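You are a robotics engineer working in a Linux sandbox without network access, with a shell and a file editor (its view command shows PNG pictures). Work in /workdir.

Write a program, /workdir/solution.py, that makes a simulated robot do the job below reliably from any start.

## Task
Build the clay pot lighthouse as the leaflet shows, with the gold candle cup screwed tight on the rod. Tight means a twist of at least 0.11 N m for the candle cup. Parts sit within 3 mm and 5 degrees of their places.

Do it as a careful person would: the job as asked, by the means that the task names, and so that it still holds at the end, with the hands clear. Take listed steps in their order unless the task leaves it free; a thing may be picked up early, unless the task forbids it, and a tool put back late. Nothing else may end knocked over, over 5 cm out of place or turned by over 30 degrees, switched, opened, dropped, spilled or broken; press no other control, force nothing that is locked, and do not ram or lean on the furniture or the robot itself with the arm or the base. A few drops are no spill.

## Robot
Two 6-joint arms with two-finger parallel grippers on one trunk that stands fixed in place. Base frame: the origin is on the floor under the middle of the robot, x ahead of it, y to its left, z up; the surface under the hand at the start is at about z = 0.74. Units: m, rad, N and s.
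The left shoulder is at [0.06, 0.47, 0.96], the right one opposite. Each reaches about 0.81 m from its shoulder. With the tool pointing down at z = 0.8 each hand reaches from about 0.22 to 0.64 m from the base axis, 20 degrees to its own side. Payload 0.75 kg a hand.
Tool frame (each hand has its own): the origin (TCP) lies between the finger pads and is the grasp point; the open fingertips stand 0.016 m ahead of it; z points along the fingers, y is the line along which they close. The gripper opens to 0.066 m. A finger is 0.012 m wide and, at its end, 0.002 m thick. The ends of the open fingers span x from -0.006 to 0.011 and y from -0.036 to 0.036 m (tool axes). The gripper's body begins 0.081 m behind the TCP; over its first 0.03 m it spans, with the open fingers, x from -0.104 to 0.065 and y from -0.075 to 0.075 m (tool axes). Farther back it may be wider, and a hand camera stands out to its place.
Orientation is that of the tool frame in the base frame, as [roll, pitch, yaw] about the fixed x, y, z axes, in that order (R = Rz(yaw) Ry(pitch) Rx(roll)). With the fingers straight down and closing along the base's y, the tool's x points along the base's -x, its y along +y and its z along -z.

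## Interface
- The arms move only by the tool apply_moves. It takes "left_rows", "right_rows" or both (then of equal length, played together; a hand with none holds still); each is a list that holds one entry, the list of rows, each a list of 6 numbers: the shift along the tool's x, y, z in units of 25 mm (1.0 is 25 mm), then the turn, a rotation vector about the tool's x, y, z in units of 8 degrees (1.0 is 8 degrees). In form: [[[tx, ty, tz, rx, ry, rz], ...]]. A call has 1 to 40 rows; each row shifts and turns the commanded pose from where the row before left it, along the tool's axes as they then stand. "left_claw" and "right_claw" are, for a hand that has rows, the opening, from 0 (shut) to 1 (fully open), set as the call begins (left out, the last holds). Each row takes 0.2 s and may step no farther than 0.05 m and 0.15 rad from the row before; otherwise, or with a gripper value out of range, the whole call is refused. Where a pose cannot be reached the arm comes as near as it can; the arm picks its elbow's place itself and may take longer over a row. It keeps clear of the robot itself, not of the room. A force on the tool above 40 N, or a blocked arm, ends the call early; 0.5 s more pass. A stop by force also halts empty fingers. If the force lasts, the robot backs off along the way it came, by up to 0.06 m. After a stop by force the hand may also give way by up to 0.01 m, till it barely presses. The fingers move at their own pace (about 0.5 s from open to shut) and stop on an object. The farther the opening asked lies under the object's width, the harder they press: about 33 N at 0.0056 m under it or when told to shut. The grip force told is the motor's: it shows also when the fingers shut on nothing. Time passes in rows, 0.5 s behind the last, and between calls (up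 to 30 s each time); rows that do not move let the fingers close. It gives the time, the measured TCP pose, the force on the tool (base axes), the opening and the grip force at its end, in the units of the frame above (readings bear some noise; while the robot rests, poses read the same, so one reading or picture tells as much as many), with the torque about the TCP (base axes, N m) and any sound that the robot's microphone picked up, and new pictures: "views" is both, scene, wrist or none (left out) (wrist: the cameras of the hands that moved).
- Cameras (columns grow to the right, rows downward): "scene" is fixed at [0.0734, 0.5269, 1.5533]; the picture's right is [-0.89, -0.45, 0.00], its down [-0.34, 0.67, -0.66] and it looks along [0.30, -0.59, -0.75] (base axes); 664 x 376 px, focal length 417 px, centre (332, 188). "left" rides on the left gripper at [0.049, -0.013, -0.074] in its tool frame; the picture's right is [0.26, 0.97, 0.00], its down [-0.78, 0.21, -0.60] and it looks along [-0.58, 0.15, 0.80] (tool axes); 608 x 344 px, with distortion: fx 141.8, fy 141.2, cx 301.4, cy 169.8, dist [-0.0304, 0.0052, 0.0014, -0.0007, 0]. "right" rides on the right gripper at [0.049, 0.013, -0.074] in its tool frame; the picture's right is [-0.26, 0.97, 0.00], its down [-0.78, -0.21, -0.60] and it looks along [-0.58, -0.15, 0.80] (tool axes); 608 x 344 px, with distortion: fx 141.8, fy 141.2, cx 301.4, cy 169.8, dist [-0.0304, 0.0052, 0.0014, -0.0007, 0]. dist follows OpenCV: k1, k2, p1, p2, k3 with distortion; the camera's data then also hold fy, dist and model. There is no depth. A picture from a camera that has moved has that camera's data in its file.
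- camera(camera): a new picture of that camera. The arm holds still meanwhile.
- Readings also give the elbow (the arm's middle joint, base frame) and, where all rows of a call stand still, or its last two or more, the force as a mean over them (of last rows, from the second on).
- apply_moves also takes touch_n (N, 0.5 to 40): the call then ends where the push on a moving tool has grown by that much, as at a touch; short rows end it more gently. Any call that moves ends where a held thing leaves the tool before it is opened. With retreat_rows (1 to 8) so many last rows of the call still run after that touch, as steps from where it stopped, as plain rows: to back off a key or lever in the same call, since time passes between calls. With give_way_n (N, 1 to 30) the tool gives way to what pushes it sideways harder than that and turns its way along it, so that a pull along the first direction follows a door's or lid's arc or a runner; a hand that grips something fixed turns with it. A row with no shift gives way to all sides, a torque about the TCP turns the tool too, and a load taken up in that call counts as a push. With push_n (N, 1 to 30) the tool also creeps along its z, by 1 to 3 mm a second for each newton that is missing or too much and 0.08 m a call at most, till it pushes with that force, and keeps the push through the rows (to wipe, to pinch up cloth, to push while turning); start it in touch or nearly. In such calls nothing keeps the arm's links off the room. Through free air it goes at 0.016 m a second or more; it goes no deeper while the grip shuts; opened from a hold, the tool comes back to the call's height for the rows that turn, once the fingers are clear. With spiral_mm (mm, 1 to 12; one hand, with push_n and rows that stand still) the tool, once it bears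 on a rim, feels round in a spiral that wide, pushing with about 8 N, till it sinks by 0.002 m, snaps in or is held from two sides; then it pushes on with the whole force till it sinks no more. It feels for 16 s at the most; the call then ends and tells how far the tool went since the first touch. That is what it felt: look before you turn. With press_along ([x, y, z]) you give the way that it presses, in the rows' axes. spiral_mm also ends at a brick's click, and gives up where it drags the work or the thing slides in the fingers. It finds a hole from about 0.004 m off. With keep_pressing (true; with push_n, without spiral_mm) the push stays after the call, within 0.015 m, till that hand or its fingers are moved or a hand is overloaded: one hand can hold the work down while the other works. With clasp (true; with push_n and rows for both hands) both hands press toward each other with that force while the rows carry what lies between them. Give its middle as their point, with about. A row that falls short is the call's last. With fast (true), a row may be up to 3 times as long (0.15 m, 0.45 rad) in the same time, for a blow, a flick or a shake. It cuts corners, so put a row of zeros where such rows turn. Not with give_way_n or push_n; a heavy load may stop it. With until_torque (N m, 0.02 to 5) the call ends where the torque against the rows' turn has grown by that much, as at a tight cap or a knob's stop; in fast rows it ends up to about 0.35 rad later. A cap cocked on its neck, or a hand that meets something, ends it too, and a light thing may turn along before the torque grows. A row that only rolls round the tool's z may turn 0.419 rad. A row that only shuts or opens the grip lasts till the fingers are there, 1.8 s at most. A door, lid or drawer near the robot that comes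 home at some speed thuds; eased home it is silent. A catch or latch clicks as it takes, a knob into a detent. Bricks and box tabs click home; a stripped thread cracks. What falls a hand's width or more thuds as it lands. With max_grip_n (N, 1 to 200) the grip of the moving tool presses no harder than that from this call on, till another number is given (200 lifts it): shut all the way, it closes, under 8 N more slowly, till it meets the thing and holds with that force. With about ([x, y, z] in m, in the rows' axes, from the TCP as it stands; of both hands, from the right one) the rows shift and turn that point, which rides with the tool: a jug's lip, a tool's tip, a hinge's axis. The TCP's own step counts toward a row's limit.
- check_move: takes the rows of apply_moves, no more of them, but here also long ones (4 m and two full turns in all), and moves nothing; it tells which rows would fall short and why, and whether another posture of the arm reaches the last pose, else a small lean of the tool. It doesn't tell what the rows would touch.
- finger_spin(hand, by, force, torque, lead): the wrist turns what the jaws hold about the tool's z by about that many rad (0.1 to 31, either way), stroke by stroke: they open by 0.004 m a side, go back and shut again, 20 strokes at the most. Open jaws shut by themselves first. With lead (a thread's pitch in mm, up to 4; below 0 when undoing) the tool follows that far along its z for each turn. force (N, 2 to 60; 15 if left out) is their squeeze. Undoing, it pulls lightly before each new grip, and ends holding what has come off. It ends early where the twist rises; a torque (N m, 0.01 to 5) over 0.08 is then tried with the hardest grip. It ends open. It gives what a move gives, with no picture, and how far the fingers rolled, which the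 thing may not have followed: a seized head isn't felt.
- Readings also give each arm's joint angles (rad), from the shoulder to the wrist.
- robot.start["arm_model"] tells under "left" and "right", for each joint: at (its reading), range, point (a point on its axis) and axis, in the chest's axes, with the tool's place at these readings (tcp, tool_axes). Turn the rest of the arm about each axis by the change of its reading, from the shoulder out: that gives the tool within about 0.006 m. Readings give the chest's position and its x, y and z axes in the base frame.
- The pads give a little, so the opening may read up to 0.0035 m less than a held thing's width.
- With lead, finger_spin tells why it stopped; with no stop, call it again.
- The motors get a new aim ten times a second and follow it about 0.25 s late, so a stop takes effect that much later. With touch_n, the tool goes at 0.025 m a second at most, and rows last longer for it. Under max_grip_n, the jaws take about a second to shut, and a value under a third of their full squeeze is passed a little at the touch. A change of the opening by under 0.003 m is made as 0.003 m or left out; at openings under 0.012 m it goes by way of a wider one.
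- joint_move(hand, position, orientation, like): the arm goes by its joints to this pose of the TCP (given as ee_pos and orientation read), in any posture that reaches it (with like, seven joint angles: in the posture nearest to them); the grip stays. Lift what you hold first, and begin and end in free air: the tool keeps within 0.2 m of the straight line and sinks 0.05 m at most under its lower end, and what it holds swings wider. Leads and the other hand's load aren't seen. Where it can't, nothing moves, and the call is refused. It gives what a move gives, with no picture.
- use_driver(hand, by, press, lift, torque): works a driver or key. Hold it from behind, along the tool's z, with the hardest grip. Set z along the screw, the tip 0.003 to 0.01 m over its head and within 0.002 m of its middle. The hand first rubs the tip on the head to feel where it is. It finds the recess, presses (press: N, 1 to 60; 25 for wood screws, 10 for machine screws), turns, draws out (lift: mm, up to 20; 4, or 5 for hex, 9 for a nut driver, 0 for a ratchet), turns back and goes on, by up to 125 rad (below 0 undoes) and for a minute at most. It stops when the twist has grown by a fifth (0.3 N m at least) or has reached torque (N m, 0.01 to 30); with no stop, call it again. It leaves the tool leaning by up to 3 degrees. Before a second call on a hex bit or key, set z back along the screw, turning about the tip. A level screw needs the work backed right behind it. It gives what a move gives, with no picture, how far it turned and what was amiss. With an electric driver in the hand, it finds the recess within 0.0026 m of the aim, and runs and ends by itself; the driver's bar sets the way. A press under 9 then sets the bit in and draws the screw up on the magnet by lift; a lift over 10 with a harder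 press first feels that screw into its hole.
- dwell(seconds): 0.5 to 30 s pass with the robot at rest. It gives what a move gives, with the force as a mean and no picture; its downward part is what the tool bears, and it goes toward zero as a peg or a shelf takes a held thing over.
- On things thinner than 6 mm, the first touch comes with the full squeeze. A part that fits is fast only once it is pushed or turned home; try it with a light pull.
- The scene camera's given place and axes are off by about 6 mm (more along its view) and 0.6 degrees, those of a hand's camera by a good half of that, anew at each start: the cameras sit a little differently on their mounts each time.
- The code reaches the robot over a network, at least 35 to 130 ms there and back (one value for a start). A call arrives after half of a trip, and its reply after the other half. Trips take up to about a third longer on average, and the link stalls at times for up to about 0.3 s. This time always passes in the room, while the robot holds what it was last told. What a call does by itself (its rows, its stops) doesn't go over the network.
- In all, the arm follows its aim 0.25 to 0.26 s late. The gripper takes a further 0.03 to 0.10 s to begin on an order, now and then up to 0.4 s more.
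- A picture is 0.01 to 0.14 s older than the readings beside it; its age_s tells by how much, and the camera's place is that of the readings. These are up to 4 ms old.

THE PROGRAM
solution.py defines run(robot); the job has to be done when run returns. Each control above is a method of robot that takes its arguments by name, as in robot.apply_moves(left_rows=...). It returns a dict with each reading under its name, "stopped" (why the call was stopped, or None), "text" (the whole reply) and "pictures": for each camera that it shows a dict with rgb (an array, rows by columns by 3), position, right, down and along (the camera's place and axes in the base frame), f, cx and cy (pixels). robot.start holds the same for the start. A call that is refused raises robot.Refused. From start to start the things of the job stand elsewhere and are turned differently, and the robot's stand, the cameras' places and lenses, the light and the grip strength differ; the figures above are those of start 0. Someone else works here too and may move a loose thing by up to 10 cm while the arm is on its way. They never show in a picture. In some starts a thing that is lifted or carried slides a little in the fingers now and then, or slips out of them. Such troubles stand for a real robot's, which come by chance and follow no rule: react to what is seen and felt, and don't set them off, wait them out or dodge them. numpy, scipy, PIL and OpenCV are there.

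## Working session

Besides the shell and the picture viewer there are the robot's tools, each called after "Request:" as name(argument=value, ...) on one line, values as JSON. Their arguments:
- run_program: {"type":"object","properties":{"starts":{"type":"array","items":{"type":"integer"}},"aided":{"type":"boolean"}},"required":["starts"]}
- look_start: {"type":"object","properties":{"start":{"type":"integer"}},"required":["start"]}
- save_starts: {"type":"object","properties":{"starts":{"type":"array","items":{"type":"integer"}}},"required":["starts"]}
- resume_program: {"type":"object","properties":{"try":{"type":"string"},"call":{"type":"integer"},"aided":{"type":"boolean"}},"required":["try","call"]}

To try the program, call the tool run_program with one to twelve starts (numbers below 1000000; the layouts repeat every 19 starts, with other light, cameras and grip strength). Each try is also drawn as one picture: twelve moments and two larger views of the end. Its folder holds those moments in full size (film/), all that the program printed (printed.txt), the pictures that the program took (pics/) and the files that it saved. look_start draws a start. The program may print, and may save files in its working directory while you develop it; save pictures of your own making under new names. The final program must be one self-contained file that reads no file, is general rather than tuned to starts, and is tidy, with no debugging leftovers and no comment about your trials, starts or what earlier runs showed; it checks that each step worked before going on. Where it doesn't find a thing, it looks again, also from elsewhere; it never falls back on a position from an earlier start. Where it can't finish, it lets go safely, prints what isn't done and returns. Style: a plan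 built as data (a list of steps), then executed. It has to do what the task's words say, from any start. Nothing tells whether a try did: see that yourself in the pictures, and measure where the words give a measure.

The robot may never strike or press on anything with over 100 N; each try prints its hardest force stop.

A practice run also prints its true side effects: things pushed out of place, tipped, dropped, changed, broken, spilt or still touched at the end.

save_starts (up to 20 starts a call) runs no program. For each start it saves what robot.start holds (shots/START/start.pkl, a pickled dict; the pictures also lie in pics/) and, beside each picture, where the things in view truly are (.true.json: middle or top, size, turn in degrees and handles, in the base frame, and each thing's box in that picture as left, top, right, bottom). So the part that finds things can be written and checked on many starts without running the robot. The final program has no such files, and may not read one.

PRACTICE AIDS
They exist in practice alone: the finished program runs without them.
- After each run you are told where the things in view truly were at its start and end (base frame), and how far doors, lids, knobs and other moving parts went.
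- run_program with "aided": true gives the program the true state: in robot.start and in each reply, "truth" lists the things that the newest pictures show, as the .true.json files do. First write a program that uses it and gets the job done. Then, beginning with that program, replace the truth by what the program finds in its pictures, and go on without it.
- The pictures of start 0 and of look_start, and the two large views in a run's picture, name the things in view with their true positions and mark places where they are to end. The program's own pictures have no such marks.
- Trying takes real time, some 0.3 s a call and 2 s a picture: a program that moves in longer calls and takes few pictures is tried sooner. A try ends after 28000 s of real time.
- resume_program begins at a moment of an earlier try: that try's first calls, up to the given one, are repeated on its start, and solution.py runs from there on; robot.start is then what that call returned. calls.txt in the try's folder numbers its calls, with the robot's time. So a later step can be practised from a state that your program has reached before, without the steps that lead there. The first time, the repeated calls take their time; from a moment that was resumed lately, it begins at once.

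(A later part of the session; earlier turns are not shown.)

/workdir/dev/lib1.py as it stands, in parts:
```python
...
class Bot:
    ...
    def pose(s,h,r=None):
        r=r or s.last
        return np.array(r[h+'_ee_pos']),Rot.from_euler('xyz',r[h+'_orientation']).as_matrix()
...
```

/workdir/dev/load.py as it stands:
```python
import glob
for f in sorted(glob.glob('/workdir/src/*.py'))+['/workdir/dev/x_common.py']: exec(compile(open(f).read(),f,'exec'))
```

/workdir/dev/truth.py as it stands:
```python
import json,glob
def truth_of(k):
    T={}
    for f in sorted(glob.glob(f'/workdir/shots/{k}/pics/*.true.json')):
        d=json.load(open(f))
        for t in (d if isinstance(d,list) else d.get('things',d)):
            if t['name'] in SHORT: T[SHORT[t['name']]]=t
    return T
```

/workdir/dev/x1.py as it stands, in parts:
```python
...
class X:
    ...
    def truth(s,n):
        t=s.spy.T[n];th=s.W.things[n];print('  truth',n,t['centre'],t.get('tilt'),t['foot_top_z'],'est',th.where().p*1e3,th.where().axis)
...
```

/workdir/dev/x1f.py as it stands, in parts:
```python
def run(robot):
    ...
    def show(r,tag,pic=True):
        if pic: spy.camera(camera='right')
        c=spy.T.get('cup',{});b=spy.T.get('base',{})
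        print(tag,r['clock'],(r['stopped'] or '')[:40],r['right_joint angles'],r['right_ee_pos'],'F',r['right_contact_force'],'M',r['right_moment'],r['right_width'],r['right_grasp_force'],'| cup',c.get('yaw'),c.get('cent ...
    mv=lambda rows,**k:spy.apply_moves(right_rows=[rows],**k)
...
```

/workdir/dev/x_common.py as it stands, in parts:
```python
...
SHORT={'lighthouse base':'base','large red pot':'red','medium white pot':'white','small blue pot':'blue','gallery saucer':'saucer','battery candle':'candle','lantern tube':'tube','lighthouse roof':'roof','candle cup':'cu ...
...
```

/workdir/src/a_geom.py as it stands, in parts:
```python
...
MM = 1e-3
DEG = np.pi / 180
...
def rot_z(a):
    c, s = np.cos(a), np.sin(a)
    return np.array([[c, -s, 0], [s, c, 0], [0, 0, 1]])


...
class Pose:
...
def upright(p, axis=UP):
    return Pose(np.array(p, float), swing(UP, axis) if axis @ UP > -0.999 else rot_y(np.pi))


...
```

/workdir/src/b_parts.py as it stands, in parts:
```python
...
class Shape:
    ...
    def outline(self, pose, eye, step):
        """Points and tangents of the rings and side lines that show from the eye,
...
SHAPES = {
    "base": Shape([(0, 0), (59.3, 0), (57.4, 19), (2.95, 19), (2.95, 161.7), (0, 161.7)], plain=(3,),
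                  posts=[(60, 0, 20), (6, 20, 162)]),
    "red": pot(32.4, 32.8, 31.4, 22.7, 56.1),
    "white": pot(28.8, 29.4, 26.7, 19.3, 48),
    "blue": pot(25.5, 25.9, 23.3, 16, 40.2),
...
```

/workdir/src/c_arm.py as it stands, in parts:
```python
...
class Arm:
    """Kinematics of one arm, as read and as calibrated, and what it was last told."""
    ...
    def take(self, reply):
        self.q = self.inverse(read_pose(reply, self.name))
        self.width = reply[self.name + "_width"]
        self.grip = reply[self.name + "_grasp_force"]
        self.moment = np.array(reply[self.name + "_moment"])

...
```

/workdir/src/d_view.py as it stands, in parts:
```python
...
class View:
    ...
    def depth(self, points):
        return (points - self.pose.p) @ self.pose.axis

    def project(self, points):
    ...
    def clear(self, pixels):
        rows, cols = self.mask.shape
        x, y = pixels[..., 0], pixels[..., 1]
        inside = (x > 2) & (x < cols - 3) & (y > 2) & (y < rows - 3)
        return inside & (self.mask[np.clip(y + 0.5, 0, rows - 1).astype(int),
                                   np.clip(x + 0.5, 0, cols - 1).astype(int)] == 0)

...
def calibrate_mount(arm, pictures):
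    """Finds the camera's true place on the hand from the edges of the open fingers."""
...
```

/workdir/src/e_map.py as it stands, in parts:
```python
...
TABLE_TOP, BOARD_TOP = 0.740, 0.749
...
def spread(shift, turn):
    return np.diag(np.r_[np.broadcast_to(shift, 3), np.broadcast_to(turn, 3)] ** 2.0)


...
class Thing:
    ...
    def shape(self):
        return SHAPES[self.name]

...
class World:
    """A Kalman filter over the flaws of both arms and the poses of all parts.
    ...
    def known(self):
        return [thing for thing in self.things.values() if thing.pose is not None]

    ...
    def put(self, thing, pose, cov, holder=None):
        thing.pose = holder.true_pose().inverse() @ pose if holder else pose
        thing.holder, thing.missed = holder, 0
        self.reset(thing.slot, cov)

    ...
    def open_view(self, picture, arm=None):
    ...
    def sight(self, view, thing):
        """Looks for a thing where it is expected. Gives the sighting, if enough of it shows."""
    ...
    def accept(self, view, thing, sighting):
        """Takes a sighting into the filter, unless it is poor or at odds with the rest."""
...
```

View /workdir/tmp/o.png

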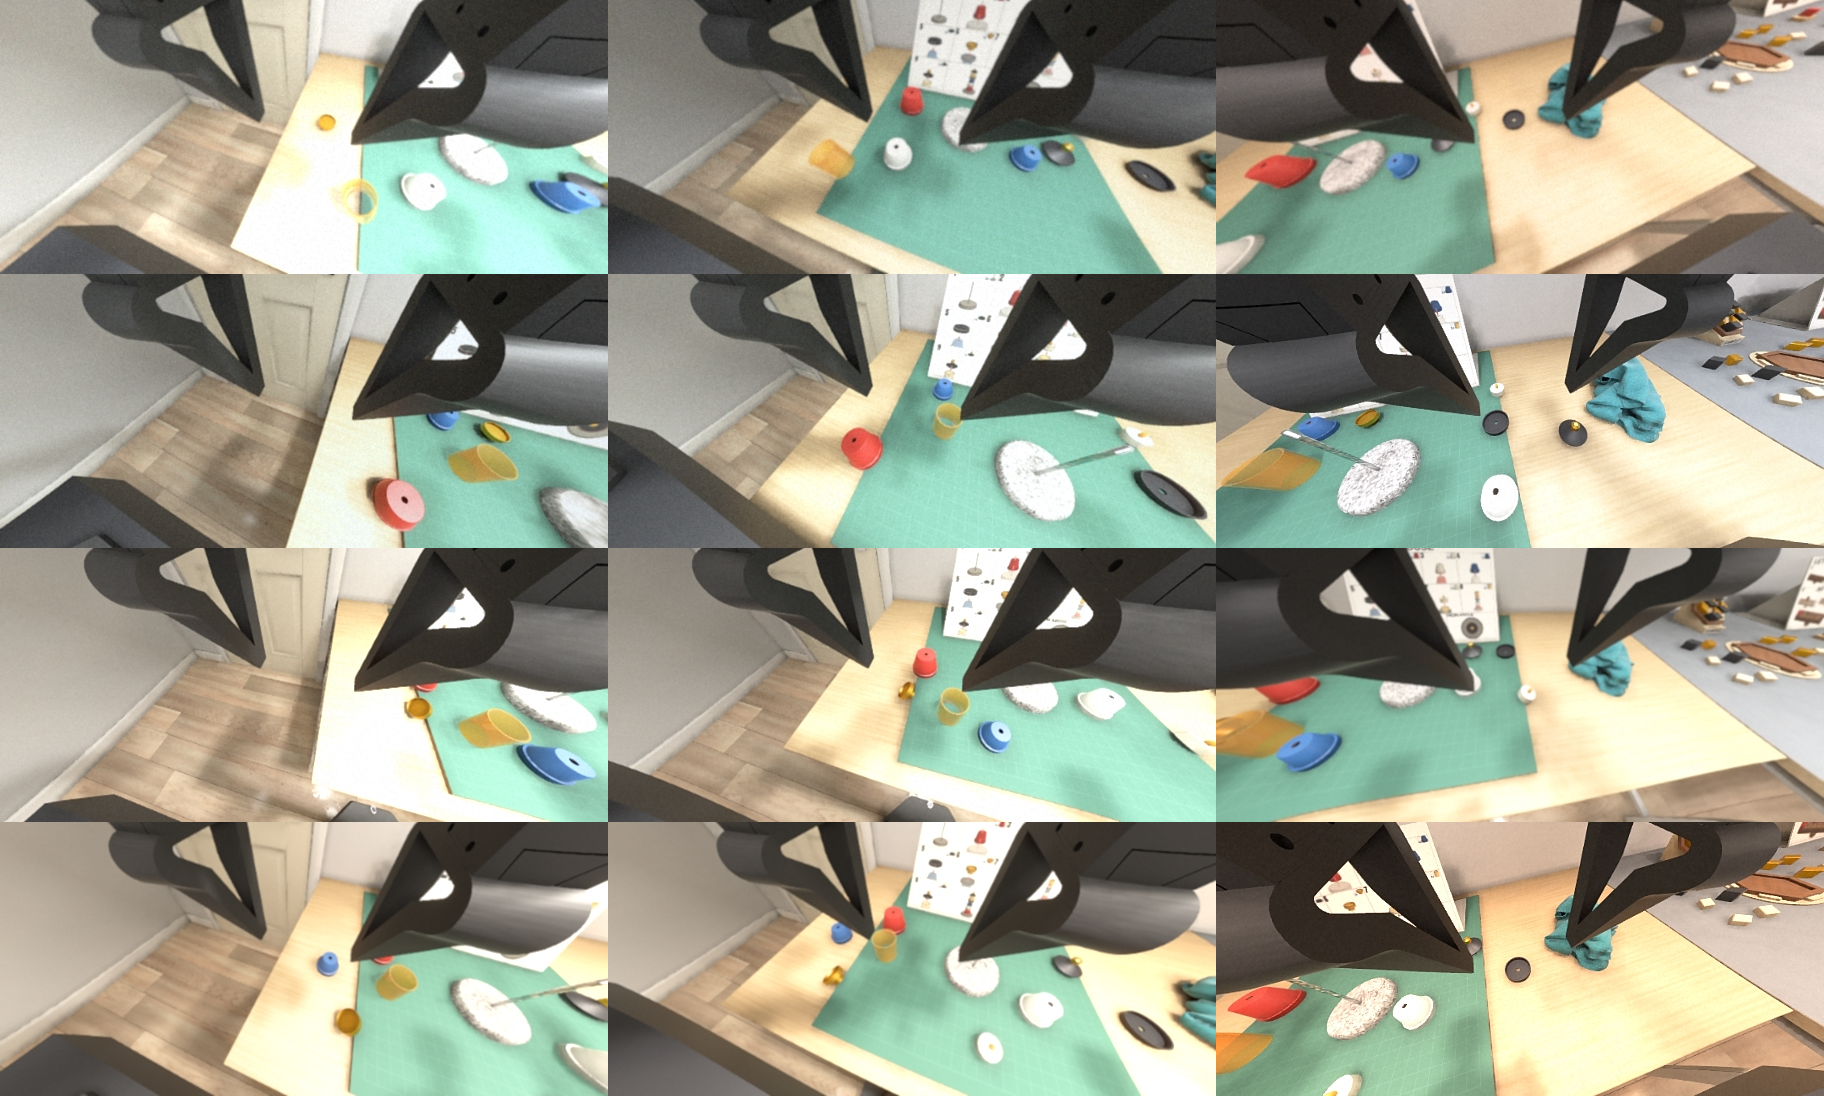

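```bash
cd /workdir; cat > dev/sv.py <<'E'
exec(open('/workdir/dev/load.py').read());exec(open('/workdir/dev/truth.py').read())
def load_log(k,pat='01[45]'): return pickle.load(open(sorted(glob.glob(f'/workdir/runs/{pat}_start{k}/log.pkl'))[-1],'rb'))
def log_truth(L):
    T={}
    for _,_,r in L[::-1]:
        for t in r.get('truth',[]) or []:
            if t['name'] in SHORT: T[SHORT[t['name']]]=t
    return T
def fresh(L):
    arms=[Arm(n,L[0][2]) for n in('left','right')]
    for a in arms: calibrate_mount(a,[L[0][2]['pictures'][a.name]])
    return arms,World(arms)
def frames(L,arms):
    for i,(_,_,r) in enumerate(L):
        if 'left_ee_pos' not in r: continue
        for a in arms: a.take(r)
        for a in arms:
            if a.name in r.get('pictures',{}): yield i,a,r['pictures'][a.name]
E
cat > /tmp/a.py <<'E'
exec(open('/workdir/dev/sv.py').read())
out=[]
for k in range(19):
    L=load_log(k);T={**truth_of(k),**log_truth(L)};arms,W=fresh(L)
    b=T['board'];W.board=Pose(np.array([*b['centre'][:2],BOARD_TOP]),rot_z((b['yaw']+90)*DEG))
    for n,t in W.things.items():
        if T[n]['tilt']<3: W.put(t,upright([*T[n]['centre'][:2],T[n]['foot_top_z'][0]]),spread(1*MM,.3*DEG))
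    for rep in range(2):
      for i,a,pic in frames(L,arms):
        v=W.open_view(pic,a);ok=[t for t in sorted(W.known(),key=lambda t:-t.shape.radius) if W.accept(v,t,W.sight(v,t))]
        if not rep: continue
        rec={'k':k,'i':i,'cam':a.name};occ=np.zeros_like(v.mask)
        for t in W.known():
            m=np.zeros_like(v.mask);h=t.shape.hull[:24] if t.name=='base' else t.shape.outline(t.pose,v.pose.p,.003)[0]
            P=t.pose(h) if t.name=='base' else h
            if (v.depth(P)<.02).any(): continue
            cv2.fillConvexPoly(m,cv2.convexHull(np.round(v.project(P)).astype('i4')),1);occ|=cv2.dilate(m,np.ones((9,9)))
            if t in ok: rec[t.name]=v.raw[(cv2.erode(m,np.ones((3,3)))>0)&(v.mask==0)];rec[t.name+'_z']=t.pose.p[2]
        g=np.stack(np.meshgrid(np.arange(-.26,.06,.01),np.arange(-.45,.4,.01),[0]),-1).reshape(-1,3);P=W.board(g);px=v.project(P)
        c=v.clear(px)&(v.depth(P)>.1);g=g[c];px=px[c].round().astype(int);c=occ[px[:,1],px[:,0]]==0;g=g[c];col=v.raw[px[c,1],px[c,0]]
        rec['green']=col[abs(g[:,1])<.24];rec['wood']=col[(abs(g[:,1])>.29)&(abs(g[:,1])<.39)]
        rec['finger']=v.raw[cv2.erode(v.mask,np.ones((15,15)))>0][::20]
        out.append(rec)
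pickle.dump(out,open('/workdir/tmp/cols.pkl','wb'))
E
time python3 /tmp/a.py; cat > /tmp/b.py <<'E'
exec(open('/workdir/dev/sv.py').read())
out=pickle.load(open('/workdir/tmp/cols.pkl','rb'))
for n in ['green','wood','finger']+list(SHAPES):
    M=np.array([np.median(r[n],0) for r in out if n in r and len(r[n])>20])
    print(n,len(M),'med',np.median(M,0),'p5',np.percentile(M,5,0),'p95',np.percentile(M,95,0))
col=dict(green=(0,160,0),wood=(120,180,220),base=(120,120,120),red=(0,0,220),white=(255,200,200),blue=(220,60,0),saucer=(40,40,40),cup=(0,220,220),candle=(200,100,200),tube=(0,120,255),roof=(0,0,0))
ims=[np.full((700,900,3),255,'u1') for _ in range(2)];rng=np.random.default_rng(0)
for r in out:
    if len(r['green'])<100: continue
    g=np.median(r['green'],0)
    for n in col:
        if n in r and len(r[n]):
            c=r[n][rng.integers(len(r[n]),size=25)]
            l=np.log(c+10);l2=l-np.log(g+10)+np.log(np.array([105,180,155])+10)
            for im,x,y in((ims[0],l[:,0]-l[:,1],l[:,2]-l[:,1]),(ims[1],l2[:,0]-l2[:,1],l2[:,2]-l2[:,1])):
                for p,q in zip(x,y): cv2.circle(im,(int(400+p*380),int(250-q*280)),1,col[n],-1)
cv2.imwrite('/workdir/tmp/o.png',np.hstack(ims))
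E
python3 /tmp/b.py
```

```text
green 114 med [133.5 189.5 167. ] p5 [114.65  162.65  138.475] p95 [165.375 230.    206.7  ]
wood 114 med [252.  235.5 192.5] p5 [225.3   205.325 157.65 ] p95 [255.  255.  236.4]
finger 114 med [50.5 48.5 45. ] p5 [42.   40.65 35.65] p95 [65.  63.  59.7]
base 111 med [233. 230. 224.] p5 [193.5 189.5 182.5] p95 [254.5 254.  254. ]
red 68 med [214.25  85.    71.  ] p5 [167.55  65.35  54.  ] p95 [242.65 111.3  101.65]
white 91 med [244. 242. 232.] p5 [208.   206.75 193.  ] p95 [255. 255. 255.]
blue 92 med [ 83.  124.5 172.5] p5 [ 65.1   100.825 138.   ] p95 [123.9   160.125 213.9  ]
saucer 59 med [93. 90. 88.] p5 [73.6 73.  68. ] p95 [128.3  125.2  127.55]
cup 72 med [189.5  147.25  52.5 ] p5 [140.6  101.65  28.  ] p95 [255.   252.   191.85]
candle 77 med [253. 251. 243.] p5 [223.2 220.  205.2] p95 [255. 255. 254.]
tube 85 med [182. 155.  86.] p5 [144.2 130.6  64.4] p95 [236.4 183.2 118. ]
roof 85 med [110.  108.  101.5] p5 [87.4 84.8 75.4] p95 [150.  150.4 137. ]
real	0m16.965s
user	0m20.036s
sys	0m0.604s
```

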